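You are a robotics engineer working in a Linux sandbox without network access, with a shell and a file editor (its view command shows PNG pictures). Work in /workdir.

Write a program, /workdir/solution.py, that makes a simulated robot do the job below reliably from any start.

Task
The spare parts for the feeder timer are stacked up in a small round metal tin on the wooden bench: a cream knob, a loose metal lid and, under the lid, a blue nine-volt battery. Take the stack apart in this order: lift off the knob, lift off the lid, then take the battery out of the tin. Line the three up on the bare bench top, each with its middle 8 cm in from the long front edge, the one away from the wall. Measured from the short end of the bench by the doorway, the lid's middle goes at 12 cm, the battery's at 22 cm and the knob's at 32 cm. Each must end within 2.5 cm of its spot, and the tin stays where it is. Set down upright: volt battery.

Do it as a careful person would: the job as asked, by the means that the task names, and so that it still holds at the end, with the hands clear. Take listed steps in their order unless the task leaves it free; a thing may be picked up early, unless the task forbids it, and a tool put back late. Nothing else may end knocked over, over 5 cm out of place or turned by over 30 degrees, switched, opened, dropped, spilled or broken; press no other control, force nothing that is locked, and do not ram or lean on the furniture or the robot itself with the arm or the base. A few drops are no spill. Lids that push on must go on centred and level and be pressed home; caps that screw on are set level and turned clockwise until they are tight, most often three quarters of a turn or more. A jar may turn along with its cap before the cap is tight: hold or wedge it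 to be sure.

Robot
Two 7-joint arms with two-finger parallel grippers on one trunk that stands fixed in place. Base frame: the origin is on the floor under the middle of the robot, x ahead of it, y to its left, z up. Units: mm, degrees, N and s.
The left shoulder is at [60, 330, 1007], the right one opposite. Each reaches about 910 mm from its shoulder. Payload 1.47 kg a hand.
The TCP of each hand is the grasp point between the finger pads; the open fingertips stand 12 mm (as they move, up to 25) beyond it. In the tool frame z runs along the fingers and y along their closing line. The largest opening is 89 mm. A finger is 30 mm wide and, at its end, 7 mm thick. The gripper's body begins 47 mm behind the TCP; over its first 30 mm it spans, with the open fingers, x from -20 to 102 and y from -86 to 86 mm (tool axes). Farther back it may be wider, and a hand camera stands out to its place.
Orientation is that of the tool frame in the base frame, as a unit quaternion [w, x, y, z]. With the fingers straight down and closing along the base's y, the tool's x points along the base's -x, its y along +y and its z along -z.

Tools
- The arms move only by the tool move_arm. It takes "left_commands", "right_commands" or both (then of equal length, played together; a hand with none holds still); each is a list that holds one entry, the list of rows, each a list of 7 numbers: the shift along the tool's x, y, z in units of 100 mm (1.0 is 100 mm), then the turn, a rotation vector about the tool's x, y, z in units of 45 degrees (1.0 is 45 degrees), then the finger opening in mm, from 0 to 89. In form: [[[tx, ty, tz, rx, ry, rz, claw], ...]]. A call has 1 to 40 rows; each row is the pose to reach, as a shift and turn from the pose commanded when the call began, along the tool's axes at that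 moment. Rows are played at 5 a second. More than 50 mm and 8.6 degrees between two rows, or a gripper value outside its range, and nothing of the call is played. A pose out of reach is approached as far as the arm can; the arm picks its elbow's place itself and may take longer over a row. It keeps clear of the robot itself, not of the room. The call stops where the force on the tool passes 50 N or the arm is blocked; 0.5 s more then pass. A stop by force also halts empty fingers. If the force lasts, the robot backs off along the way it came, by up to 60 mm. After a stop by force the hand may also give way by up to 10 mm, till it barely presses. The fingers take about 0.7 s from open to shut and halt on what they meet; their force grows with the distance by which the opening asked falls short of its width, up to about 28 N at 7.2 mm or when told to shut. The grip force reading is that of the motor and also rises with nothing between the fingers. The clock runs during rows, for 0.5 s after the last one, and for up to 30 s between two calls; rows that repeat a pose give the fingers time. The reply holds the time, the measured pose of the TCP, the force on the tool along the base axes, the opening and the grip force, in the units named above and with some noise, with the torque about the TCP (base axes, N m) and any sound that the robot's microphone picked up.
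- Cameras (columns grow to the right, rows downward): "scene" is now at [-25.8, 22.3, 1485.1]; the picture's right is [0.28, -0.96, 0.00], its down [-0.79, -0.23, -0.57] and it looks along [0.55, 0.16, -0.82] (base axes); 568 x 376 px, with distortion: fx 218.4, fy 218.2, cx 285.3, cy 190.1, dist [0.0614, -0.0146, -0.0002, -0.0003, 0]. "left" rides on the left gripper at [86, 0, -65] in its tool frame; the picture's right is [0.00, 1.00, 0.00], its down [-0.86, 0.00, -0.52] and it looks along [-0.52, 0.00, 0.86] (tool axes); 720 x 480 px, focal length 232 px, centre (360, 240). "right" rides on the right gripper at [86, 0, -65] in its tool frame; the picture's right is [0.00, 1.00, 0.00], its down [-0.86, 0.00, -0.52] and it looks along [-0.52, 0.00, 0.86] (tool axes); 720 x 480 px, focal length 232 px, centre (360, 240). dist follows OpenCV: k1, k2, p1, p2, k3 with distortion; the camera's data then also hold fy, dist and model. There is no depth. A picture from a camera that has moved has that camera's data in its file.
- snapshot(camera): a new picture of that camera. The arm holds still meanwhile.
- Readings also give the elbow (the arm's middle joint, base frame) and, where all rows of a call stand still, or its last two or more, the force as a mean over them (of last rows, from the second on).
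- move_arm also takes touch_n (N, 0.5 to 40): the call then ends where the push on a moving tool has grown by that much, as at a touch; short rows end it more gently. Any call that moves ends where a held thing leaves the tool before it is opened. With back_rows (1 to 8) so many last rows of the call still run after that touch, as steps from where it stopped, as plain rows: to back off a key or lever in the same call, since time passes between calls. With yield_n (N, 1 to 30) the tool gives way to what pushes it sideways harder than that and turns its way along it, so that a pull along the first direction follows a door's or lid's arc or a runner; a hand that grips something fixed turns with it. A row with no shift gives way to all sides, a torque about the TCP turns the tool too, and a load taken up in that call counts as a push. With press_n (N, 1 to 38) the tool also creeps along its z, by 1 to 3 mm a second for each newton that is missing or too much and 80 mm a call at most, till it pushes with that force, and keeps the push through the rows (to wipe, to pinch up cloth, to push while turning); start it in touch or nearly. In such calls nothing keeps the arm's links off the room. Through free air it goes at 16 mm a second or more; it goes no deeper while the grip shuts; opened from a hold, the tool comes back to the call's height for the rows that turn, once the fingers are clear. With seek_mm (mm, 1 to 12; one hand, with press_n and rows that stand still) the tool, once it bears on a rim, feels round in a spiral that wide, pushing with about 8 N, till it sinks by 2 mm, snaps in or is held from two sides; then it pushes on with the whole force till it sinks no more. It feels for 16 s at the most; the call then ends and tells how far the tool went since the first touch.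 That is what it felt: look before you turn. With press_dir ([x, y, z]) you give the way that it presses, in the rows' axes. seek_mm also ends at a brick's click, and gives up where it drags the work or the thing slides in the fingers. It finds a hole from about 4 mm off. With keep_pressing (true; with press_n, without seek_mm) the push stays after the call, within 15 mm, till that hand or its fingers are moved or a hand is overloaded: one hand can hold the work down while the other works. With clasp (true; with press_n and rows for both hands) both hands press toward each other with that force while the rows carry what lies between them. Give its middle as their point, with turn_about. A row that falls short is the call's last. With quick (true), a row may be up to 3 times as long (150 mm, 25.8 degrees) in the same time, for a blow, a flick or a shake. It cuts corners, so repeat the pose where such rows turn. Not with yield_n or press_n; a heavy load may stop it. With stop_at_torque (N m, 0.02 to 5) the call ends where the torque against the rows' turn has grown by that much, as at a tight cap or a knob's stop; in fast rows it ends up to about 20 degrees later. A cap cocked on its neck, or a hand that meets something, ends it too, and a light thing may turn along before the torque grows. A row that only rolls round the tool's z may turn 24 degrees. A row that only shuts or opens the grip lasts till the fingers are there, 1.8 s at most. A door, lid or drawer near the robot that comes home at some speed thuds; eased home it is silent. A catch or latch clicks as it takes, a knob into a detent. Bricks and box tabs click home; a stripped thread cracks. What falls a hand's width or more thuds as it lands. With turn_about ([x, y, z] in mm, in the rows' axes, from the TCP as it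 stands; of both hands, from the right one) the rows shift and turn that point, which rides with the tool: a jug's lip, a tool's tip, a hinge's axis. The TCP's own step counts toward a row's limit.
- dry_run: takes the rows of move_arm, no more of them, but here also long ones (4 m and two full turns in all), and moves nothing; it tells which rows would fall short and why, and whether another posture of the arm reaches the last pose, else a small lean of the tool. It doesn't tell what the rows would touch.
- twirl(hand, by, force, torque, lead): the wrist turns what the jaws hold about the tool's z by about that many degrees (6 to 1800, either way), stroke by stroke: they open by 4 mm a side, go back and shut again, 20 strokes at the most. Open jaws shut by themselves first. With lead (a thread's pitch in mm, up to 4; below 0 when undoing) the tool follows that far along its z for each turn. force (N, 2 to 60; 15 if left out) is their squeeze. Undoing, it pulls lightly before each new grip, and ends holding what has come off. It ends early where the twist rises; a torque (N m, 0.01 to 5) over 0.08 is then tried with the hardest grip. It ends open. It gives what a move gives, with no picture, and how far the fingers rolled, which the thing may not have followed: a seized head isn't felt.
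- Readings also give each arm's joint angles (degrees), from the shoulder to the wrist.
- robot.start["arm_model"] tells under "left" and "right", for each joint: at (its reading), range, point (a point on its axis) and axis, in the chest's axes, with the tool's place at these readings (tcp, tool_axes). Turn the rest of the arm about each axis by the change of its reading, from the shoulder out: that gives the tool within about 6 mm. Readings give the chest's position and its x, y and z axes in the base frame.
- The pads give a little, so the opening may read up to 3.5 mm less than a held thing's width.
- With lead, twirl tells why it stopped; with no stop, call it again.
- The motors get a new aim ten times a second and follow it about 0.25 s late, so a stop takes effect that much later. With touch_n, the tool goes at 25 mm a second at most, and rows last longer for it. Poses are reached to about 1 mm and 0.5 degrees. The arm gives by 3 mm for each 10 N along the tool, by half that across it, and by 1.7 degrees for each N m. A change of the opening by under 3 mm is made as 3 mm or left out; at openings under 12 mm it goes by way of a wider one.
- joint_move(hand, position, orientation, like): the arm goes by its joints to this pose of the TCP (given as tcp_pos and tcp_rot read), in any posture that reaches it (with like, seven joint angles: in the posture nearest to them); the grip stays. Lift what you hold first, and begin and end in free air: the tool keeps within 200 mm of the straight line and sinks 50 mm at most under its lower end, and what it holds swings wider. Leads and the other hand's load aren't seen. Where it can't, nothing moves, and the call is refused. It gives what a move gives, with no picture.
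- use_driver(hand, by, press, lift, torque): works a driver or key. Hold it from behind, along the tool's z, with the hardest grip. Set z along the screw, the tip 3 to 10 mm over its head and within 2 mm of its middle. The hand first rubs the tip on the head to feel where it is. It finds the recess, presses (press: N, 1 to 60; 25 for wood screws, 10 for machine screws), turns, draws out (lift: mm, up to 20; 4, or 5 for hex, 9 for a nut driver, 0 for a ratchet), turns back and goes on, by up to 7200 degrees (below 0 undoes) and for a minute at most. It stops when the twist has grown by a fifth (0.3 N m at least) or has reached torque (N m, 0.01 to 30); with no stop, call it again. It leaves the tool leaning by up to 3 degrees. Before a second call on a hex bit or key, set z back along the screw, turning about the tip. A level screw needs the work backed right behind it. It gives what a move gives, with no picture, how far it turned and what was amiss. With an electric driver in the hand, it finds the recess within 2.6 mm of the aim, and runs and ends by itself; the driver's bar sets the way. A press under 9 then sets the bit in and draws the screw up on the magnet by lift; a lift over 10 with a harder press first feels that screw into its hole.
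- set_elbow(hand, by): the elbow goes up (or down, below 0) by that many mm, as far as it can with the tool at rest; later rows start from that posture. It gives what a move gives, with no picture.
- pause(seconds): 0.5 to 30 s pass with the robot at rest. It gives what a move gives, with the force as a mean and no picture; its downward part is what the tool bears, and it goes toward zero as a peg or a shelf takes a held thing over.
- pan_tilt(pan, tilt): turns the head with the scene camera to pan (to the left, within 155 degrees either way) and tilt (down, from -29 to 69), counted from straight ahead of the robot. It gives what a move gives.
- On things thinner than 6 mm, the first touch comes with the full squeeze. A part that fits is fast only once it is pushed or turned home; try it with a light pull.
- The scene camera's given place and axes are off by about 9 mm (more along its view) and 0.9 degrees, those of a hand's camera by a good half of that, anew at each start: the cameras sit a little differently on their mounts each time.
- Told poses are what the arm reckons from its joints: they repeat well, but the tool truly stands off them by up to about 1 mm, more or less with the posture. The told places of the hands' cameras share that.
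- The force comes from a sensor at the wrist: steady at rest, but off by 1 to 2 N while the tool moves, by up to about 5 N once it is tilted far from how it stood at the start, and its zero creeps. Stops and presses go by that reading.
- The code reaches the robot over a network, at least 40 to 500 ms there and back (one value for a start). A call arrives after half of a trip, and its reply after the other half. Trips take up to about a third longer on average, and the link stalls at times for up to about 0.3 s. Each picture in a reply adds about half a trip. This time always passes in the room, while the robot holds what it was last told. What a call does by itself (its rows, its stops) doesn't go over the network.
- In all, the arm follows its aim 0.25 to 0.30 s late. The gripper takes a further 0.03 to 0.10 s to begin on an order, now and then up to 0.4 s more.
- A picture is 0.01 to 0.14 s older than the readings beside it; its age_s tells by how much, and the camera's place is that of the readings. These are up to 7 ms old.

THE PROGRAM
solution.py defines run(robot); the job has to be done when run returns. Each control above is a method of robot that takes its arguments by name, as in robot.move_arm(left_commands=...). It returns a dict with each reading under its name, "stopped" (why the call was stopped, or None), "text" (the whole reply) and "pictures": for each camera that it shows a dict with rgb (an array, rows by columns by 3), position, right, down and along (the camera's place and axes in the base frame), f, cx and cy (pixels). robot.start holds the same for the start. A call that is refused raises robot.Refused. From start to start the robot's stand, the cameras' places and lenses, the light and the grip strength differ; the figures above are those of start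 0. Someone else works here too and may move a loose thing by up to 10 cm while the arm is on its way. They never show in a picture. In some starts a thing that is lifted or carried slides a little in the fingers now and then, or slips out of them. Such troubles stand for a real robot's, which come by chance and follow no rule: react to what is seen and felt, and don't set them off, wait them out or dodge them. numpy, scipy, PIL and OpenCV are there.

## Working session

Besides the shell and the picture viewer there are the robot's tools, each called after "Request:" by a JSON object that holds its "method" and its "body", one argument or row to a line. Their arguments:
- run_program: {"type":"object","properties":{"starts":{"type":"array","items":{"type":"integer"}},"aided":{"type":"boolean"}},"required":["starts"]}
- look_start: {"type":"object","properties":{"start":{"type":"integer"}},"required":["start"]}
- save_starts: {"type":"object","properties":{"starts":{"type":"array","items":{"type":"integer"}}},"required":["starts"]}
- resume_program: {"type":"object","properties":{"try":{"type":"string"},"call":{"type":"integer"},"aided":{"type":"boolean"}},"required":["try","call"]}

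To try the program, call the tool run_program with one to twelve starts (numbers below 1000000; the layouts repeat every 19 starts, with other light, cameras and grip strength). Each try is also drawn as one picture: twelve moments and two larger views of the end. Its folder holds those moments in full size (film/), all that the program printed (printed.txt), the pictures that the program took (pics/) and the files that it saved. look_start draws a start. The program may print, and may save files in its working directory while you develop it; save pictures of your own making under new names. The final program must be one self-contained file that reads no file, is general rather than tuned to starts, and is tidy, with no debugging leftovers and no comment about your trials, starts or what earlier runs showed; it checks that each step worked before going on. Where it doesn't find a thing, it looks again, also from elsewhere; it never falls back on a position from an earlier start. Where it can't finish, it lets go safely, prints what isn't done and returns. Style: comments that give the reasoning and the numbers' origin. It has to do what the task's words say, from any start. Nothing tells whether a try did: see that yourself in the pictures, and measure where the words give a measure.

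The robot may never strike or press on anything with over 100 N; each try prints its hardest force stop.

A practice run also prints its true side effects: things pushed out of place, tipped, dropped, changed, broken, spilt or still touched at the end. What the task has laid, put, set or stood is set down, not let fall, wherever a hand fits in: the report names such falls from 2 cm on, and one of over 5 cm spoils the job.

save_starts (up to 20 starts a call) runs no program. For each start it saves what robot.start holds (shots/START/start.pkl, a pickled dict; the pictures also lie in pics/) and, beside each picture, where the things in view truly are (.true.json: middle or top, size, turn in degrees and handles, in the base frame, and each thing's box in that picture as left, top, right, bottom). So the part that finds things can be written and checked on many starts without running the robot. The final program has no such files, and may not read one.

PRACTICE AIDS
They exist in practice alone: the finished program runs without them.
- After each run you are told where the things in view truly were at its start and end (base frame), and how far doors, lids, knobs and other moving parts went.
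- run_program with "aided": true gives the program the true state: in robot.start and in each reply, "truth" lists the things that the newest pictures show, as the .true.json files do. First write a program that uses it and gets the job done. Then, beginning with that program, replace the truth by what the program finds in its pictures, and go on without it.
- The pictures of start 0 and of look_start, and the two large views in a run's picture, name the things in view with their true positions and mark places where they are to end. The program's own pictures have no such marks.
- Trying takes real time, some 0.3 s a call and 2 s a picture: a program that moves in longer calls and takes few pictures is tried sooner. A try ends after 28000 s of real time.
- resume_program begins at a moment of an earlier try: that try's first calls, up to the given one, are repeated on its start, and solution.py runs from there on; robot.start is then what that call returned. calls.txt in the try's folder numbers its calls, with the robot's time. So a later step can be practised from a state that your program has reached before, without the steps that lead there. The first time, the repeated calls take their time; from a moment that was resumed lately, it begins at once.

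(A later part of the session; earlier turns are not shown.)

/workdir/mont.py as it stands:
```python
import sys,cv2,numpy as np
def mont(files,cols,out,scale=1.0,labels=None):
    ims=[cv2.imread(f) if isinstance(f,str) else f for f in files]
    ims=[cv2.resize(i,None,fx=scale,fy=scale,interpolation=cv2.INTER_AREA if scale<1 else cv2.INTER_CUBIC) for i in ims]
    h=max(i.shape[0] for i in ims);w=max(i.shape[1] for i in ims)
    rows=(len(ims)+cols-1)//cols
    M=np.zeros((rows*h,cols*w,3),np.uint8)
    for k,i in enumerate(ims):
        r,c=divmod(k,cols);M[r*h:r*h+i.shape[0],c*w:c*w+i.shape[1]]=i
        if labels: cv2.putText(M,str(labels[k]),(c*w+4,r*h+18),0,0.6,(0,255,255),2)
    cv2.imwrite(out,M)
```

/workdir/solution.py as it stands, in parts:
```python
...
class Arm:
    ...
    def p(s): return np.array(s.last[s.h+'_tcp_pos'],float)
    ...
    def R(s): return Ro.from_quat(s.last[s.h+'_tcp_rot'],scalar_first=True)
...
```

View /workdir/v/a.png

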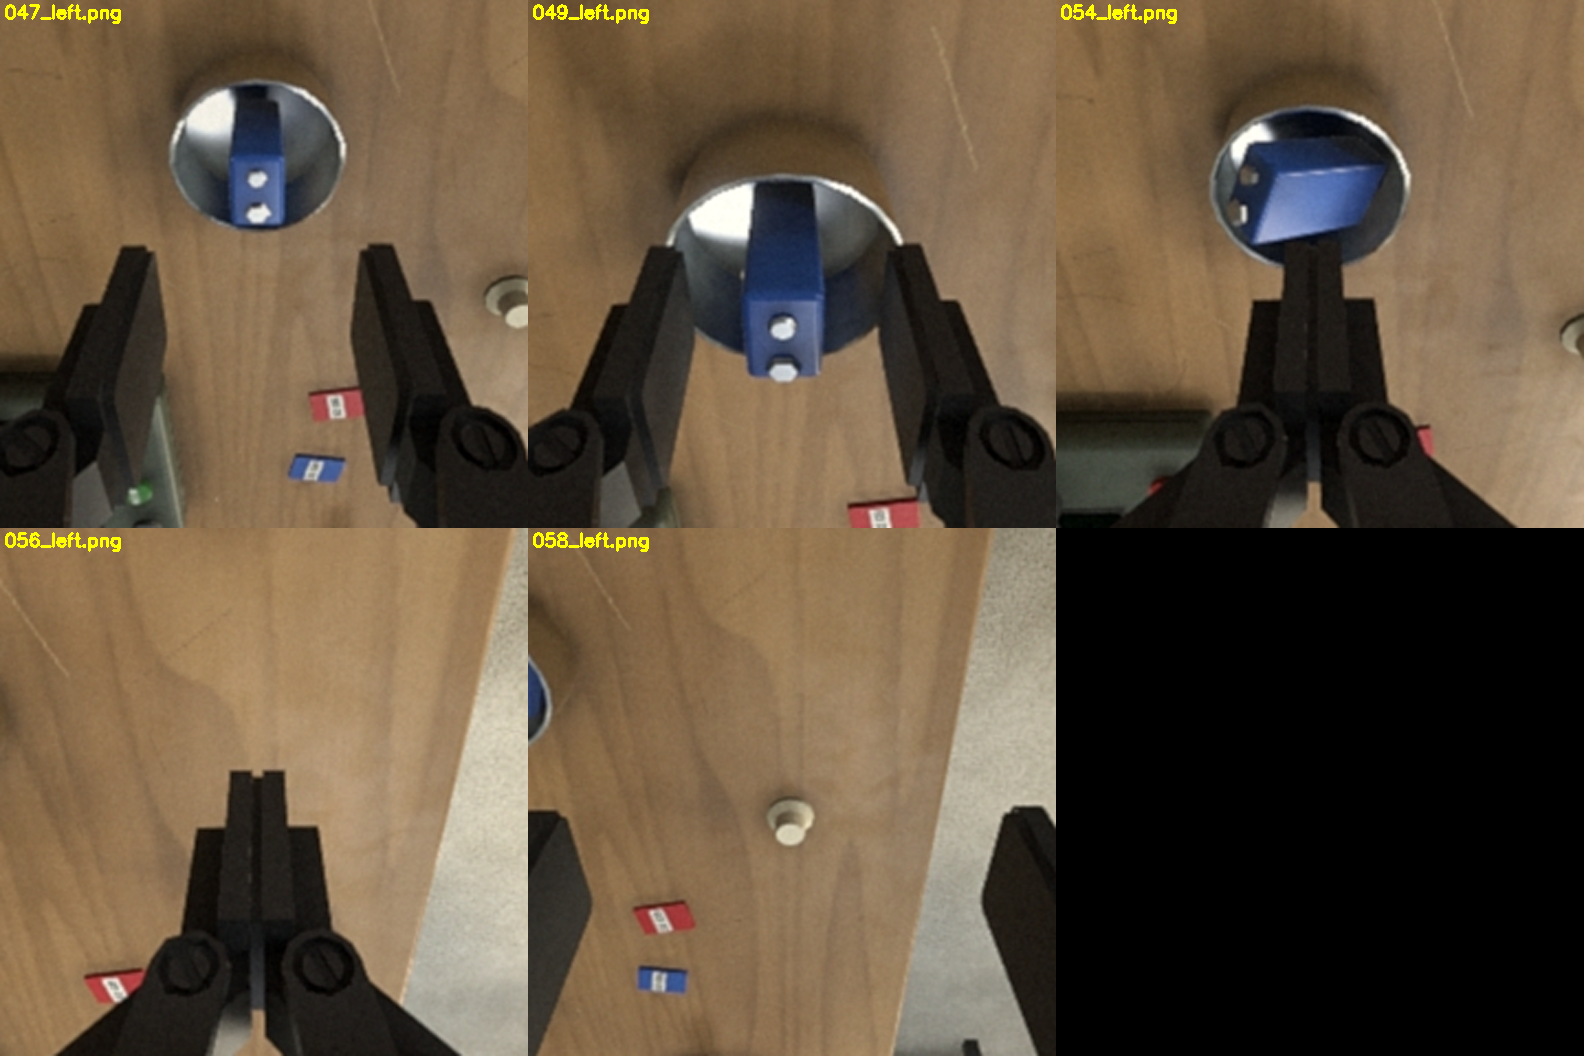

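```bash
cd /workdir; for s in 4 7 2; do grep -A7 'SNAP knob at' runs/004_start$s/trace.txt | cut -c1-110; echo; done; grep -h -A1 "as was asked" runs/004_start1[03]/trace.txt | cut -c1-100 | grep -v '^--' | awk 'NR%2==1'; python3 -c "
from mont import mont
import glob,cv2
ims=[]
for s in (4,7,2):
    f=sorted(glob.glob(f'runs/004_start{s}/pics/0*_left.png'))
    ims+=[cv2.imread(x)[240:380,290:430] for x in (f[6],f[8])]
mont(ims,3,'v/a.png',3.5)
"
```

```text
SNAP knob at [('knob', [658.0, 21.0, 939.0], 45.0, 0), ('lid', [658.0, 21.0, 925.0], 45.0, 0), ('bat', [658.0,
go [658.  21. 959.] err [0.4 0.2 0.2] ang 0.18 w 28.4 0.0 F [0.1, 0.3, 0.0] t 19.5 []
go [658.  21. 959.] err [0.4 0.2 0.4] ang 0.18 w 21.2 28.3 F [0.2, 0.1, 0.6] t 21.0 []
go [658.  21. 971.] err [ 0.7 -0.3 -0.2] ang 0.18 w 18.4 27.7 F [0.2, 0.4, -0.1] t 22.1 []
SNAP knob lifted [('knob', [658.0, 20.0, 947.0], 45.0, 0), ('lid', [658.0, 21.0, 925.0], 45.0, 0), ('bat', [65
go [636.9 169.3 971. ] err [ 0.6 -0.4 -0. ] ang 0.18 w 18.4 27.8 F [0.0, 0.1, -0.2] t 24.3 []
SNAP knob carried [('knob', [637.0, 169.0, 947.0], 45.0, 0), ('lid', [658.0, 21.0, 925.0], 45.0, 0), ('bat', [
go [636.9 169.3 915. ] err [ 0.4  0.2 -0.4] ang 0.18 w 18.4 27.8 F [0.0, 0.3, 0.0] t 25.9 []

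SNAP knob at [('knob', [622.0, -14.0, 939.0], 45.0, 0), ('lid', [622.0, -14.0, 925.0], 45.0, 0), ('bat', [622.
go [622. -14. 959.] err [-0.1  0.6 -0.1] ang 0.12 w 28.5 0.1 F [-0.3, 0.6, 0.0] t 17.7 []
go [622. -14. 959.] err [-0.1  0.6  0.4] ang 0.03 w 20.8 28.0 F [-0.5, 0.7, 1.1] t 19.2 []
go [622. -14. 971.] err [-0.5 -0.2 -0.5] ang 0.12 w 16.8 27.7 F [0.0, 0.4, -0.4] t 20.4 []
SNAP knob lifted [('knob', [622.0, -14.0, 945.0], 45.0, 0), ('lid', [622.0, -14.0, 925.0], 45.0, 0), ('bat', [
go [600.9 134.3 971. ] err [-0.4 -0.2 -0.5] ang 0.16 w 16.8 27.8 F [-0.3, 0.2, -0.1] t 22.7 []
SNAP knob carried [('knob', [600.0, 134.0, 945.0], 45.0, 0), ('lid', [622.0, -14.0, 925.0], 45.0, 0), ('bat', 
go [600.9 134.3 915. ] err [-0.4 -0.1 -0.6] ang 0.16 w 16.8 27.7 F [-0.5, 0.4, 0.3] t 24.4 []

SNAP knob at [('knob', [587.0, 21.0, 939.0], 45.0, 0), ('lid', [587.0, 21.0, 925.0], 45.0, 0), ('tin', [587.0,
go [587.  21. 959.] err [-0.5 -0.7  0.1] ang 0.34 w 28.4 0.0 F [0.0, 0.1, 0.0] t 17.9 []
go [587.  21. 959.] err [-0.5 -0.7  0.1] ang 0.34 w 21.6 21.0 F [-0.1, 0.1, 0.0] t 19.3 []
go [587.  21. 971.] err [-0.3 -0.5  0.3] ang 0.34 w 21.6 21.2 F [-0.4, 0.2, -0.7] t 20.3 []
SNAP knob lifted [('knob', [587.0, 21.0, 952.0], 45.0, 0), ('lid', [587.0, 21.0, 925.0], 45.0, 0), ('bat', [58
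go [565.9 169.3 971. ] err [-0.1 -0.1  0.4] ang 0.34 w 21.6 20.5 F [-0.6, -0.2, 0.0] t 22.2 []
SNAP knob carried [('knob', [567.0, 170.0, 952.0], 45.0, 0), ('lid', [587.0, 21.0, 925.0], 45.0, 0), ('bat', [
go [565.9 169.3 915. ] err [0.5 0.2 0.1] ang 0.34 w 21.6 20.8 F [-0.2, 0.2, -0.3] t 23.5 []

go [565.9 169.3 903. ] err [ 0.4 -0.4 10.1] ang 0.12 w 16.9 28.2 F [0.0, 0.2, 0.5] t 29.7 ["stopped 
go [424.5  27.9 897.6] err [-0.3  1.2  2.6] ang 0.26 w 65.5 27.0 F [0.0, 0.2, 0.5] t 50.5 ["stopped 
go [495.2  98.6 903.1] err [-0.3 -0.9 30.8] ang 0.27 w 16.9 28.1 F [-0.2, 0.0, 0.1] t 71.5 ["stopped
go [530.9 134.3 903. ] err [0.3 0.7 3.7] ang 0.14 w 21.6 24.4 F [0.2, 0.0, 0.4] t 22.7 ["stopped in 
go [389.5  -7.1 897.6] err [-0.1 -1.1  2.8] ang 0.12 w 65.6 23.5 F [0.2, -0.3, 0.3] t 38.4 ["stopped
go [460.2  63.6 903.1] err [-0.2  0.2 30.5] ang 0.18 w 16.8 23.7 F [0.2, -0.2, 0.1] t 53.8 ["stopped
```

View /workdir/v/a.png

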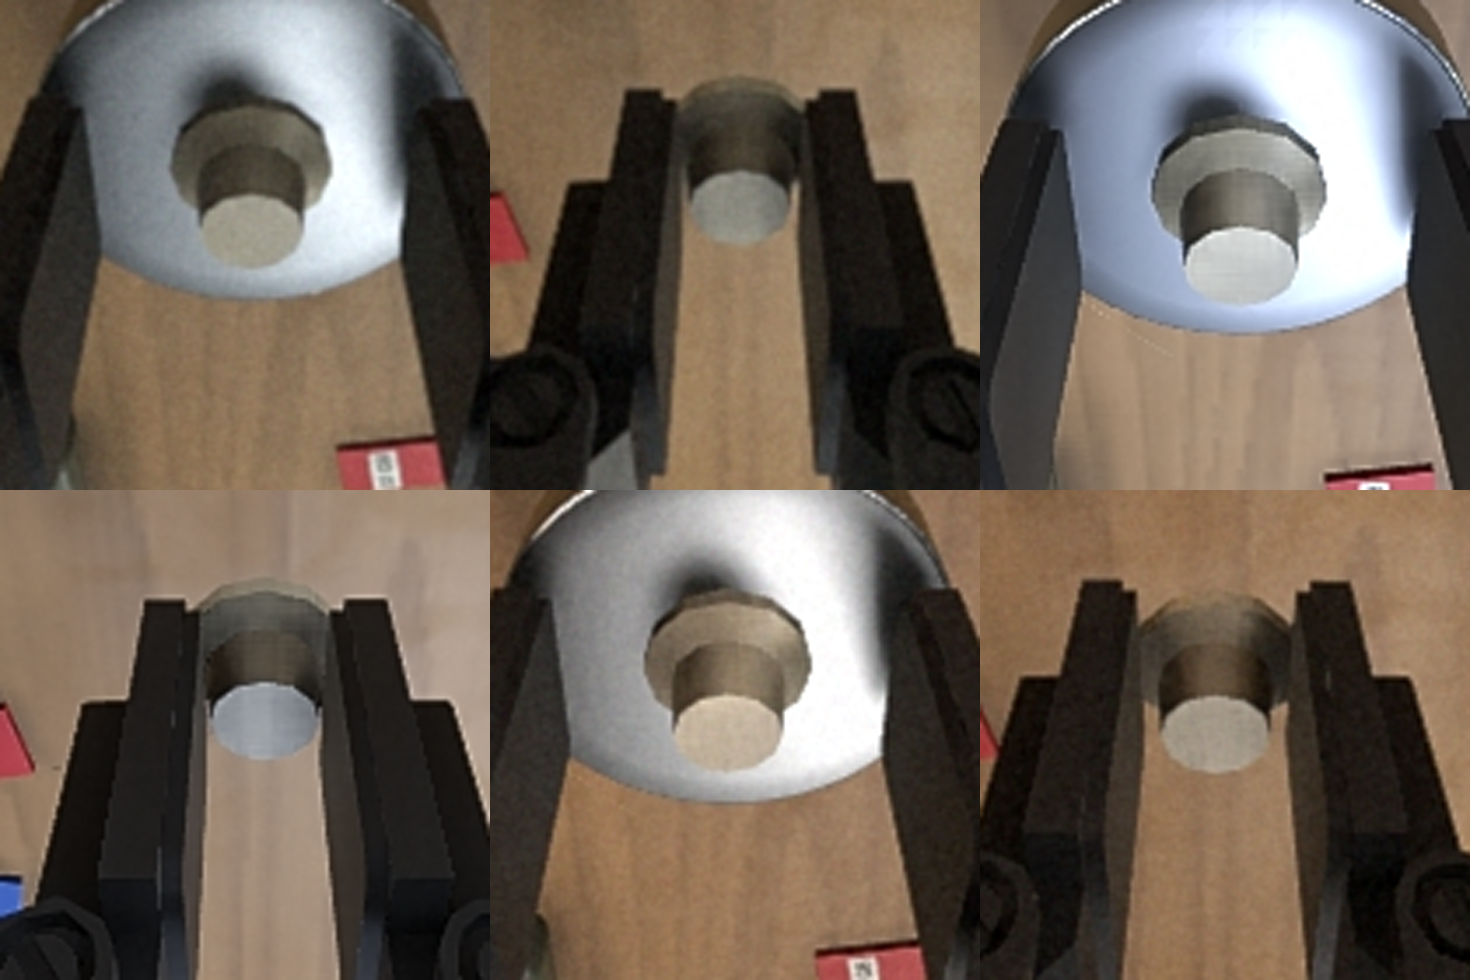

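```bash
cd /workdir; cat > cal_test.py <<'E'
import pickle,numpy as np,cv2,time,sys
from scipy.spatial.transform import Rotation as Ro
from scipy.optimize import least_squares
class View:
    def __init__(s,p):
        s.rgb=p['rgb'];s.p0=np.array(p['position'],float);s.R0=Ro.from_matrix(np.array([p['right'],p['down'],p['along']]).T).as_matrix();s.f=p['f'];s.c=np.array([p['cx'],p['cy']])
        s.set(np.zeros(6))
    def set(s,m):
        s.p=s.p0+s.R0@m[:3];s.R=s.R0@Ro.from_rotvec(m[3:],degrees=True).as_matrix()
    def proj(s,X):
        q=(X-s.p)@s.R;return q[...,:2]/np.maximum(q[...,2:],1)*s.f+s.c
    def ray(s,px):
        d=np.concatenate([(px-s.c)/s.f,np.ones(px.shape[:-1]+(1,))],-1)@s.R.T;return d/np.linalg.norm(d,axis=-1,keepdims=True)
    def plan(s,X,img=None):
        m=s.proj(X).astype(np.float32);return cv2.remap(s.rgb if img is None else img,m[...,0],m[...,1],cv2.INTER_LINEAR),m
def grid(c,half,res,z):
    a=np.arange(-half,half,res);x,y=np.meshgrid(c[0]+a,c[1]-a);return np.stack([x,y,np.full_like(x,z)],-1)
def calibrate(V,c,z):
    X=grid(c,260,0.8,z);sift=cv2.SIFT_create(contrastThreshold=0.01);K=[]
    for v in V:
        im,m=v.plan(X);g=cv2.cvtColor(im,cv2.COLOR_RGB2GRAY)
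        ok=((m[...,0]>6)&(m[...,0]<713)&(m[...,1]>6)&(m[...,1]<440)).astype(np.uint8)
        k,d=sift.detectAndCompute(g,ok);pt=np.array([q.pt for q in k])
        W=np.stack([X[0,0,0]+pt[:,0]*0.8,X[0,0,1]-pt[:,1]*0.8,np.full(len(pt),z)],-1)
        K.append((W,v.proj(W),d))
    P=[]
    for i in range(len(V)):
        for j in range(i):
            for a,b in cv2.BFMatcher().knnMatch(K[i][2],K[j][2],k=2):
                if a.distance<0.75*b.distance and np.linalg.norm(K[i][0][a.queryIdx]-K[j][0][a.trainIdx])<40: P.append((i,j,*K[i][1][a.queryIdx],*K[j][1][a.trainIdx]))
    P=np.unique(np.array(P),axis=0);I,J=P[:,0].astype(int),P[:,1].astype(int)
    def geom(m):
        for v in V:v.set(m)
        A=np.zeros((len(P),3));B=A.copy()
        for k,v in enumerate(V):A[I==k]=v.ray(P[I==k,2:4]);B[J==k]=v.ray(P[J==k,4:6])
        O=np.array([v.p for v in V]);d=O[J]-O[I];n=np.cross(A,B);nn=np.linalg.norm(n,axis=1)
        ta=np.sum(np.cross(d,B)*n,1)/nn**2
        return np.sum(d*n,1)/nn,O[I]+A*ta[:,None],ta
    def res(m):
        return np.r_[geom(m)[0],m[:3]/3*.3,m[3:]/.4*.3]
    m=np.zeros(6)
    for sc in(3,1,.4): m=least_squares(res,m,loss='cauchy',f_scale=sc).x
    e,W,ta=geom(m)
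    good=abs(e)<0.8
    zs=W[good,2];zz=np.arange(z-20,z+20,.1);sc=[np.exp(-((zs-q)/1.0)**2/2).sum() for q in zz]
    zb=zz[np.argmax(sc)]
    return m,zb,len(P),good.sum(),np.median(abs(e)),max(sc)
if __name__=='__main__':
  for s in range(2,14):
    log=pickle.load(open(f'runs/004_start{s}/log.pkl','rb'))
    V={t:View(r['pictures']['left']) for t,r,l in log}
    T={t['name']:t for t in log[3][1]['truth']};k=np.array(T['cream guitar knob']['centre'])
    t=time.time()
    m,zb,n,g,e,sc=calibrate([V[t] for t in('s1','s2','survey')],k[:2],884)
    # lid circle check
    out=[]
    for tag in('lid over','lid at','survey'):
        v=V[tag];v.set(m);v.p=v.p+[0,0,880-zb]
        a=np.radians(np.arange(0,360,6));U=np.stack([np.cos(a),np.sin(a),0*a],-1);r=np.arange(27,39,.1)
        X=np.r_[k[:2],932]+U[:,None]*r[None,:,None]
        im,_=v.plan(X,v.rgb.astype(np.float32));ch=np.log((im[...,2]+8)/(im[...,0]+8))
        gr=-np.gradient(cv2.GaussianBlur(ch,(0,0),3,sigmaY=.1),axis=1);rr=r[gr.argmax(1)]
        q=least_squares(lambda p:p[2]+U[:,:2]@p[:2]-rr,[0,0,33],loss='cauchy',f_scale=.3).x
        out.append(q.round(1))
    print(s,m.round(2),round(zb,1),n,g,round(e,2),round(sc),*out,round(time.time()-t,1))
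E
python3 cal_test.py
```

```text
2 [ 0.94  6.94  1.03  0.07  0.89 -0.55] 887.5 131 62 0.93 13 [-1.8 -0.9 32.7] [-1.8 -0.9 32.6] [-1.6  0.5 32.9] 0.7
3 [3.84 3.43 1.09 0.37 0.08 0.37] 880.6 142 64 0.91 12 [-0.4  0.9 32.4] [-0.9  0.1 31.9] [-2.8  0.3 32.7] 0.5
4 [ 1.41  4.5   1.21 -0.25 -0.01 -0.63] 889.1 124 48 1.26 8 [-3.2 -2.1 30.9] [-7.  -4.9 28.5] [-6.  -0.8 32.2] 0.5
5 [ 2.86  8.37  1.   -0.06  0.82 -0.2 ] 892.5 224 139 0.51 58 [-1.2  0.7 32.5] [-2.  -0.  32.1] [-3.4  2.1 32.8] 0.5
6 [ 2.21 -7.8  -0.99 -0.07 -0.07 -1.07] 870.8 109 60 0.55 26 [-0.6  1.  33.4] [ 0.2  1.5 33.7] [-1.4  1.5 33.4] 0.4
7 [-0.15 10.4   0.81  0.59 -0.14  0.22] 893.8 301 208 0.43 111 [-0.3  0.5 32.5] [-1.  -0.1 32.2] [-2.   0.4 32.7] 0.6
8 [-0.24 -7.21 -1.48  0.02  0.06 -0.22] 876.9 86 42 0.91 12 [-1.9  0.2 32.2] [-3.3 -1.2 31.3] [-4.3  0.8 32.8] 0.5
9 [ 0.07  5.1   1.55  0.46  0.72 -0.64] 883.9 247 170 0.45 69 [-0.8  0.8 32.6] [-0.9  0.2 32.5] [-2.9  2.8 32.5] 0.5
10 [ 0.97 -1.12 -0.88 -0.34  0.49 -0.58] 885.5 84 32 1.27 8 [-1.5 -1.8 32.5] [-2.3 -2.6 31.9] [-2.9  1.1 32.9] 0.3
11 [ 4.76 -0.23 -0.04 -0.14 -0.17  0.2 ] 885.4 96 48 0.82 9 [-1.4  0.4 32.1] [-2.7 -0.4 31.3] [-3.2  0.  32.7] 0.4
12 [11.29  5.93  1.07 -0.82  0.15  0.09] 885.2 108 48 0.95 8 [-2.2  0.3 32.6] [-2.9 -0.2 32.1] [-3.6 -1.3 32.9] 0.4
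13 [-3.53  0.93  0.24  0.09 -0.27  0.64] 877.9 179 93 0.75 33 [-1.2 -0.8 32.3] [-2.7 -1.8 31.4] [-4.7 -1.9 32.5] 0.4
```

```bash
cd /workdir; python3 - <<'E'
import pickle,numpy as np,cv2
from cal_test import *
from mont import mont
for s in (4,7):
    log=pickle.load(open(f'runs/004_start{s}/log.pkl','rb'))
    for t,r,l in log[:9]:
        p=r['pictures']['left'];R=Ro.from_quat(l['left_tcp_rot'],scalar_first=True).as_matrix()
        print(t.ljust(12),(R.T@(p['position']-l['left_tcp_pos'])).round(1),(R.T@(p['along'])).round(3),(R.T@(p['right'])).round(3),np.round(p['position']-l['left_tcp_pos'],1))
    V={t:View(r['pictures']['left']) for t,r,l in log}
    T={t['name']:t for t in log[3][1]['truth']};k=np.array(T['cream guitar knob']['centre'])
    if s==4: ims=[]
    ims+=[V[t].plan(grid(k-[60,0,0],280,1,880))[0][...,::-1] for t in('s1','s2','survey')]
mont(ims,3,'v/a.png')
E
```

```text
s0           [ 87.1  -1.  -65.3] [-0.517 -0.002  0.856] [-0.002  1.     0.001] [-87.1  -1.2  65.3]
s1           [ 87.5  -1.3 -65. ] [-0.517 -0.002  0.856] [-0.001  1.     0.002] [-87.5  -1.4  65. ]
s2           [ 87.1  -0.9 -65.4] [-0.517 -0.002  0.856] [-0.002  1.     0.   ] [ 16.1 -85.5  65.5]
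survey       [ 86.5  -0.9 -65.2] [-0.518  0.     0.855] [0.002 1.    0.001] [-61.  -61.5  65.1]
knob over    [ 87.   -0.9 -65.1] [-0.516 -0.001  0.856] [-0.001  1.     0.001] [-60.9 -61.9  65.3]
knob at      [ 87.1  -1.3 -65.6] [-0.517 -0.001  0.856] [-0.001  1.     0.001] [-60.7 -62.3  65.8]
knob lifted  [ 87.2  -1.1 -65.4] [-0.517 -0.001  0.856] [-0.001  1.     0.001] [-60.9 -62.2  65.6]
knob carried [ 86.9  -1.  -65.4] [-0.517 -0.     0.856] [-0.001  1.     0.   ] [-60.7 -61.9  65.6]
lid over     [ 87.1  -1.2 -64.9] [-0.515 -0.002  0.857] [-0.002  1.     0.001] [-60.5 -62.8  64.8]
s0           [ 87.5  -0.8 -65.2] [-0.519 -0.002  0.855] [-0.002  1.     0.   ] [-87.2  -1.1  65.5]
s1           [ 88.   -1.5 -64.9] [-0.517 -0.001  0.856] [-0.002  1.    -0.   ] [-87.9  -1.8  65.1]
s2           [ 86.8  -1.5 -65.4] [-0.517 -0.003  0.856] [-0.003  1.     0.001] [ 17.1 -85.2  65.3]
survey       [ 86.6  -1.2 -65.9] [-0.516 -0.     0.857] [0. 1. 0.] [-60.4 -62.1  65.8]
knob over    [ 86.7  -0.8 -63.8] [-0.518 -0.     0.856] [-0.002  1.    -0.001] [-60.6 -61.8  64. ]
knob at      [ 87.3  -1.  -65.2] [-0.518 -0.001  0.855] [-0.002  1.     0.   ] [-60.9 -62.4  65.4]
knob lifted  [ 87.   -1.2 -65.3] [-0.518 -0.001  0.856] [-0.001  1.    -0.   ] [-60.5 -62.3  65.5]
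knob carried [ 87.2  -0.9 -65.1] [-0.519  0.001  0.855] [-0.001  1.    -0.002] [-60.9 -62.2  65.3]
lid over     [ 87.1  -1.7 -65.6] [-0.518  0.002  0.856] [-0.001  1.    -0.002] [-60.8 -62.6  65.4]
```

View /workdir/v/a.png

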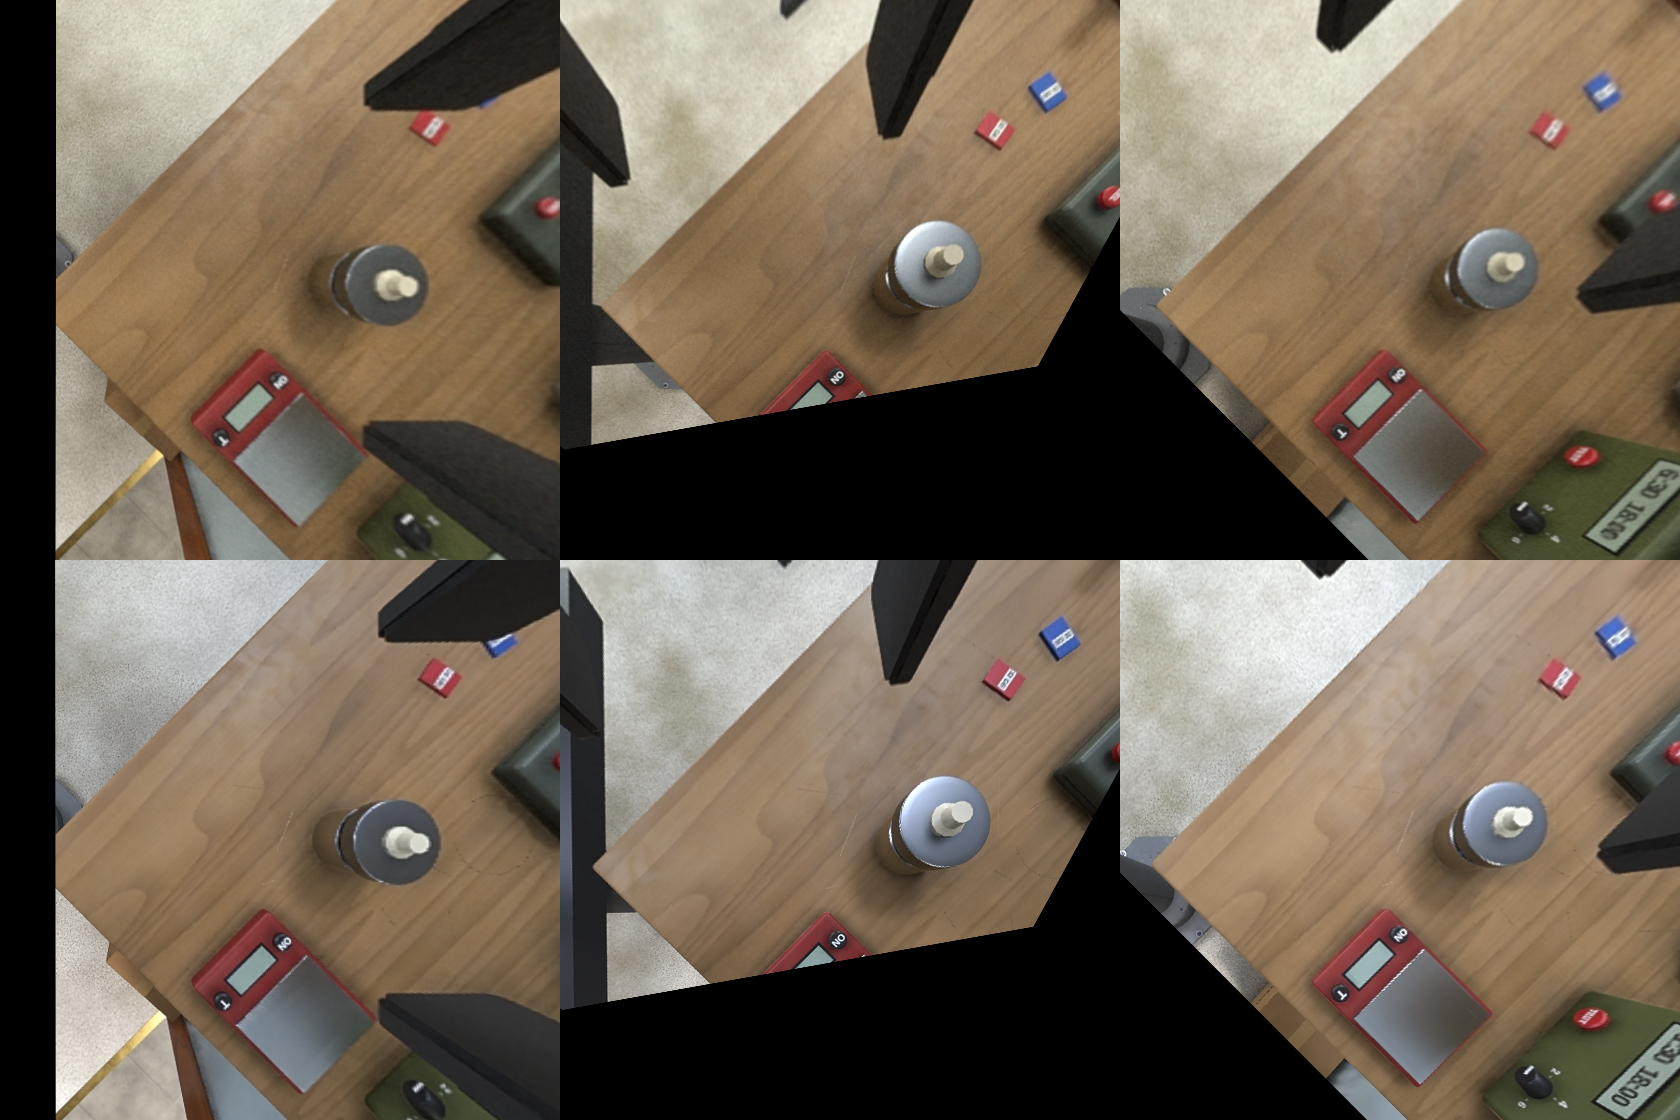

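```bash
cd /workdir; python3 - <<'E'
import pickle,numpy as np,cv2
from mont import mont
ims=[]
for s in (3,7,9):
    log=pickle.load(open(f'runs/004_start{s}/log.pkl','rb'))
    V={t:r['pictures']['left']['rgb'][...,::-1] for t,r,l in log}
    g=lambda a:(255*(a/255.)**.55).astype(np.uint8)
    ims+=[g(V['lid over'][270:370,190:290]),g(V['lid over'][270:370,430:530]),g(V['knob over'][255:355,260:360]),g(V['knob over'][255:355,360:460])]
mont(ims,4,'v/a.png',4)
E
```

```text
(no output)
```

View /workdir/v/a.png

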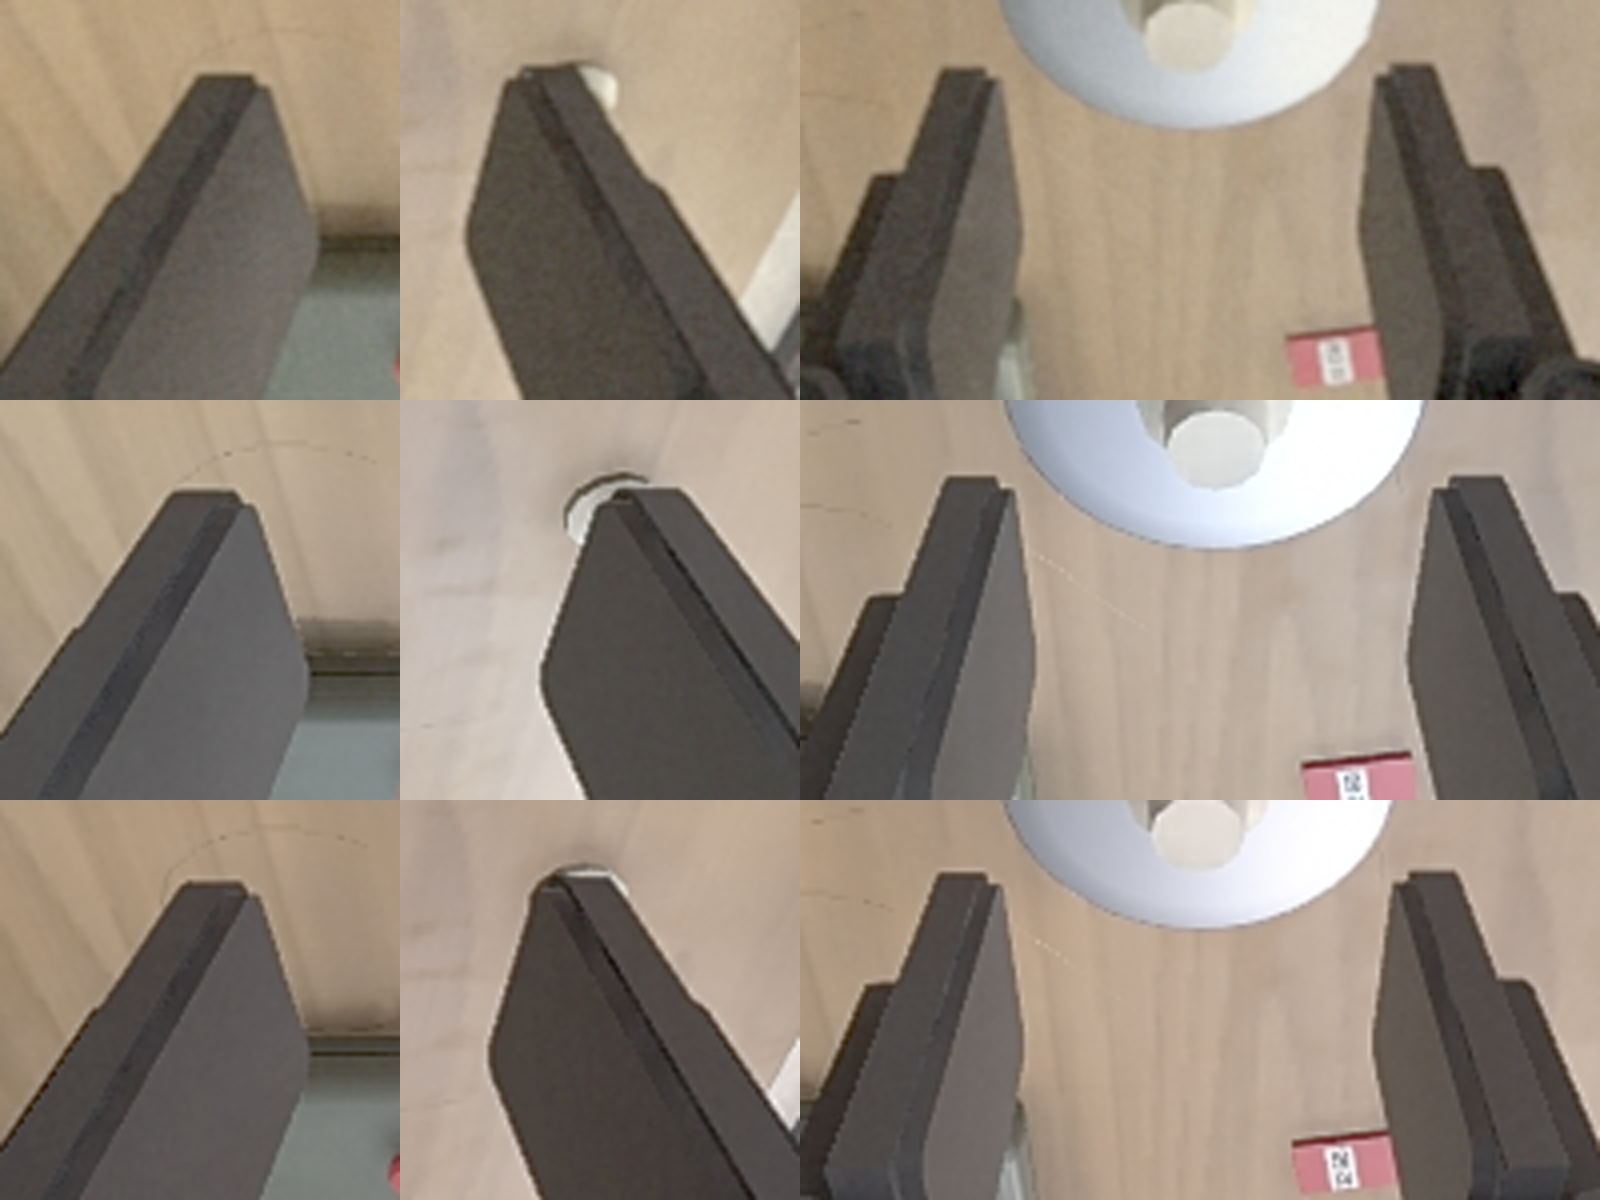

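```bash
cd /workdir; cat > fing_test.py <<'E'
import pickle,numpy as np,cv2,time,sys
from scipy.spatial.transform import Rotation as Ro
from scipy.optimize import least_squares
from scipy.sparse import lil_matrix
def tip(w): return np.interp(w,[0,17,22,36,50,66,78,89],[25,25.1,25,24.4,22.9,19.6,16.2,12.3])
ca,sa=np.cos(np.radians(31.1)),np.sin(np.radians(31.1))
R0=np.array([[0,1,0],[-ca,0,-sa],[-sa,0,ca]]).T; P0=np.array([87.1,-1.2,-65.4])
def proj(X,m):
    R=R0@Ro.from_rotvec(m[3:],degrees=True).as_matrix();q=(X-P0-m[:3])@R
    return q[...,:2]/q[...,2:]*232+[359.5,239.5]
def fingers(w,g):
    a,t,dz,b,dp,dh,dz2=g;T=tip(w)+(dz if w>60 else dz2);h=w/2+dh;P=[];Q=[]
    for s in(-1,1):
        for A,B,n,out in(((a,h+t,T-17),(a,h+t,T-2),10,(0,1,0)),((a,h+3.3,T),(a,h+t-1,T),4,(0,0,1)),((9,h,T-dp),(-9,h,T-dp),10,(0,-1,0)),((-b,h,T-7),(-b,h,T-27),10,(0,-1,0))):
            p=np.linspace(A,B,n)*[1,s,1];P.append(p);Q.append(np.tile(np.r_[(np.array(B)-A)*[1,s,1]/np.linalg.norm(np.array(B)-A),np.array(out)*[1,s,1]],(n,1)))
    return np.vstack(P),np.vstack(Q)
def find(img,px,n,reach):
    r=np.arange(-reach,reach+.01,.125);M=(px[:,None]+n[:,None]*r[None,:,None]).astype(np.float32)
    f=lambda M:cv2.remap(img,M[...,0],M[...,1],cv2.INTER_LINEAR)
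    nn=n[:,None].astype(np.float32);g=f(M+nn*.75)-f(M-nn*.75);g=cv2.GaussianBlur(g,(0,0),3,sigmaY=.01)
    return px+n*r[g.argmax(1)][:,None]
def normals(P,Q,m):
    p=proj(P,m);t=proj(P+Q[:,:3]*.1,m)-p;n=np.c_[t[:,1],-t[:,0]];n/=np.linalg.norm(n,axis=1)[:,None]
    return p,n*np.sign(np.sum((proj(P+Q[:,3:]*.1,m)-p)*n,1))[:,None]
D=[]
a=np.radians(np.arange(0,360,8));U=np.stack([np.cos(a),np.sin(a),0*a],-1);Tn=np.stack([-np.sin(a),np.cos(a),0*a],-1)
for s in range(2,14):
    log=pickle.load(open(f'runs/004_start{s}/log.pkl','rb'))
    T={t['name']:t for t in log[3][1]['truth']};k=np.array(T['split shot tin']['centre'])
    k=np.r_[657.6-35.355*round((657.6-k[0])/35.355),21.2-35.355*round((21.2-k[1])/35.355),931.8]
    F=[];L=[]
    for t,r,l in log:
        p=r['pictures']['left'];im=p['rgb'].astype(np.float32)
        if t in('lid over','knob over','bat over','lid at'):F.append((im.mean(2),l['left_width']))
        if t in('s1','s2','survey','knob over','lid over','lid at'):
            Rc=Ro.from_matrix(np.array([p['right'],p['down'],p['along']]).T).as_matrix();Rt=Rc@R0.T;pt=p['position']-Rt@P0
            b=cv2.GaussianBlur(im,(0,0),.7)
            L.append((-(b[...,2]-b[...,0]*.75),Rt,pt,k,t))
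    D.append((F,L))
def circ(Rt,pt,k,r): return (k+U*r-pt)@Rt,np.c_[Tn@Rt,U@Rt]
g=np.array([15,7,0,14,.5,0,0.]);M=np.zeros((len(D),6));rl=33
for i,(F,L) in enumerate(D):
    best=-1e9
    G=np.stack(np.meshgrid(*[np.arange(-10,10.1,1)]*3),-1).reshape(-1,3);sc=0
    for im,w in F[:2]:
        P,Q=fingers(w,g);p,n=normals(P,Q,M[i]);px=proj(P[None]-G[:,None],M[i]);b=cv2.GaussianBlur(np.log(im+10),(0,0),1.5)
        f=lambda M:cv2.remap(b,M[...,0].astype(np.float32),M[...,1].astype(np.float32),cv2.INTER_LINEAR)
        sc=sc+(f(px+2*n)-f(px-2*n)).mean(1)
    M[i,:3]=G[sc.argmax()]
def observe(i,reach,m):
    F,L=D[i];O=[];OL=[]
    for im,w in F:
        p,n=normals(*fingers(w,g),m);O.append((w,find(im,p,n,reach),n))
    for im,Rt,pt,k,t in L:
        p,n=normals(*circ(Rt,pt,k,rl),m);OL.append((Rt,pt,k,find(im,p,n,reach+2),n))
    return O,OL
rf=lambda O,m,g:np.concatenate([np.sum((proj(fingers(w,g)[0],m)-q)*n,1) for w,q,n in O])
rlid=lambda OL,m,r,d=0:np.concatenate([np.sum((proj(circ(Rt,pt,k+d,r)[0],m)-q)*n,1) for Rt,pt,k,q,n in OL])
for reach in(4,3,2):
    Ob=[observe(i,reach,M[i]) for i in range(len(D))]
    def res(x):
        out=[]
        for i,(O,OL) in enumerate(Ob):
            m=x[8+6*i:14+6*i];out+=[rf(O,m,x[:7]),rlid(OL,m,x[7])*.3,m[3:]*1.0]
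        return np.concatenate(out)
    x=np.r_[g,rl,M.ravel()];n=len(res(x))//len(D);S=lil_matrix((n*len(D),len(x)));S[:,:8]=1
    for i in range(len(D)):S[n*i:n*i+n,8+6*i:14+6*i]=1
    x=least_squares(res,x,loss='soft_l1',f_scale=.2,jac_sparsity=S,max_nfev=25,x_scale='jac').x;g,rl,M=x[:7],x[7],x[8:].reshape(-1,6)
    print(g.round(2),round(rl,2))
print('mean',M.mean(0).round(2),M.std(0).round(2))
for i,(O,OL) in enumerate(Ob):
    m=least_squares(lambda m:np.r_[rf(O[:2],m,g),m[3:]*1.0],M[i]*[1,1,1,0,0,0],loss='cauchy',f_scale=.3).x
    e=[least_squares(lambda d:rlid([o],m,rl,d),np.zeros(3),loss='cauchy',f_scale=.4).x.round(1) for o in OL]
    print(i+2,m.round(1),(m-M[i])[3:].round(2),round(np.median(abs(rf(O,m,g))),2),e[2],*e[3:])
E
time python3 fing_test.py
```

```text
[16.29  6.73 -3.27 14.19 -1.23  0.14 -3.28] 32.72
[16.35  6.74 -3.36 14.15 -1.23  0.13 -3.39] 32.75
[16.35  6.75 -3.35 14.09 -1.21  0.12 -3.39] 32.75
mean [-1.24  1.85  1.36 -0.09  0.03  0.07] [5.35 3.34 4.12 0.38 0.31 0.34]
2 [-7.2  0.8  3.6  0.2  0.8 -0.3] [-0.18 -0.03 -0.  ] 0.11 [-0.7  0.1  2.1] [-0.1 -0.1  0.7] [-0.3 -0.2  0.4] [-0.5 -0.4  0.9]
3 [-1.   2.9 -2.   0.2 -0.   0.6] [ 0.21 -0.19  0.07] 0.1 [-1.6 -1.3  1.7] [-0.2 -0.1 -0.2] [ 0.1  0.1 -0.1] [-0.  -0.4  0.4]
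4 [-3.3  0.6 -0.7 -0.1 -0.1 -0.1] [-0.07 -0.31  0.07] 0.11 [-1.1 -1.   2.1] [ 0.  -0.4  0.9] [ 0.5 -0.2  0.5] [ 0.2 -0.2  1.2]
5 [-6.6  3.5  8.8 -0.4  0.4  0.5] [-0.3   0.33 -0.08] 0.16 [-1.3  1.2  2.2] [-0.4  1.  -0.1] [ 0.4  1.6 -0.7] [ 0.2  1.3 -0.5]
6 [ 5.9  3.2 -5.2  0.7 -0.5 -0.6] [0.87 0.07 0.04] 0.16 [-2.6 -1.9 -0.8] [-0.7 -0.6 -0.7] [-0.5  0.2 -1.3] [-0.2  0.3 -0.4]
7 [-7.9 -1.3  8.6  0.1 -0.1  0.1] [-0.49  0.08 -0.03] 0.15 [0.4 1.5 1.3] [0.2 0.8 0.5] [ 0.8  1.1 -0.3] [ 0.8  0.9 -0.1]
8 [ 8.  -0.1 -3.7  0.3 -0.2  0.3] [0.47 0.04 0.03] 0.12 [-1.4 -0.9 -0.7] [-0.2  0.6 -1.3] [ 0.1  0.8 -1.5] [ 0.8  1.2 -1.6]
9 [-3.5  1.4  2.8  0.   0.1  0.3] [-0.22  0.17 -0.02] 0.12 [-0.2  1.1  1.1] [-0.   0.4  0.2] [ 0.1  1.1 -0.4] [-0.4  0.   0.3]
10 [ 0.9  3.   1.8  0.2 -0.1  0.1] [ 0.39 -0.21  0.07] 0.13 [-2.6 -1.9  1.9] [-0.2 -0.7  0.6] [-0.2 -0.7 -0.1] [0.5 0.1 0.2]
11 [2.3 2.6 2.5 0.1 0.1 0.1] [0.55 0.07 0.01] 0.12 [-1.8 -0.8 -0.2] [-0.6 -0.4 -0.5] [-0.2  0.  -1. ] [ 0.3  0.6 -0.9]
12 [-6.2 10.2  1.7 -0.2  0.2 -0.2] [ 0.75 -0.01  0.07] 0.12 [-2.2 -2.1 -0.8] [-0.2 -0.4 -0.7] [-0.   0.1 -1.8] [ 0.1  0.4 -1.3]
13 [ 1.1 -4.7 -5.6  0.1 -0.   0.3] [0.34 0.11 0.03] 0.09 [-1.8 -0.4  0. ] [-1.  -0.5 -1. ] [-0.1 -0.1  0. ] [ 0.3  0.8 -0.6]
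real	0m9.689s
user	0m9.476s
sys	0m0.360s
```

```bash
cd /workdir
python3 - <<'E'
import pickle,numpy as np,cv2
from mont import mont
ims=[]
for s,tag in ((2,'knob over'),(4,'survey'),(6,'bat over'),(7,'end'),(10,'knob over'),(3,'end')):
    log=pickle.load(open(f'runs/004_start{s}/log.pkl','rb'))
    V={t:r['pictures']['left']['rgb'] for t,r,l in log}
    im=V[tag][60:400,190:530];L=np.log(cv2.GaussianBlur(im.astype(np.float32),(0,0),.8)+6)
    c=L[...,2]-L[...,0];w=np.median(L[c<np.percentile(c,50)],0);L=L-w
    print(s,np.exp(w).round())
    a=L[...,2]-L[...,0];b=L[...,1]-(L[...,0]+L[...,2])/2;y=L.mean(2)
    cm=lambda x,lo,hi:cv2.applyColorMap((np.clip((x-lo)/(hi-lo),0,1)*255).astype(np.uint8),cv2.COLORMAP_TURBO)
    ims.append(np.vstack([im[...,::-1],cm(a,-.2,1.8),cm(y,-1,1)]))
mont(ims,6,'v/a.png',.95)
E
```

```text
2 [135. 100.  68.]
4 [148. 118.  85.]
6 [163. 120.  80.]
7 [147. 122.  95.]
10 [132.  99.  65.]
3 [140. 109.  75.]
```

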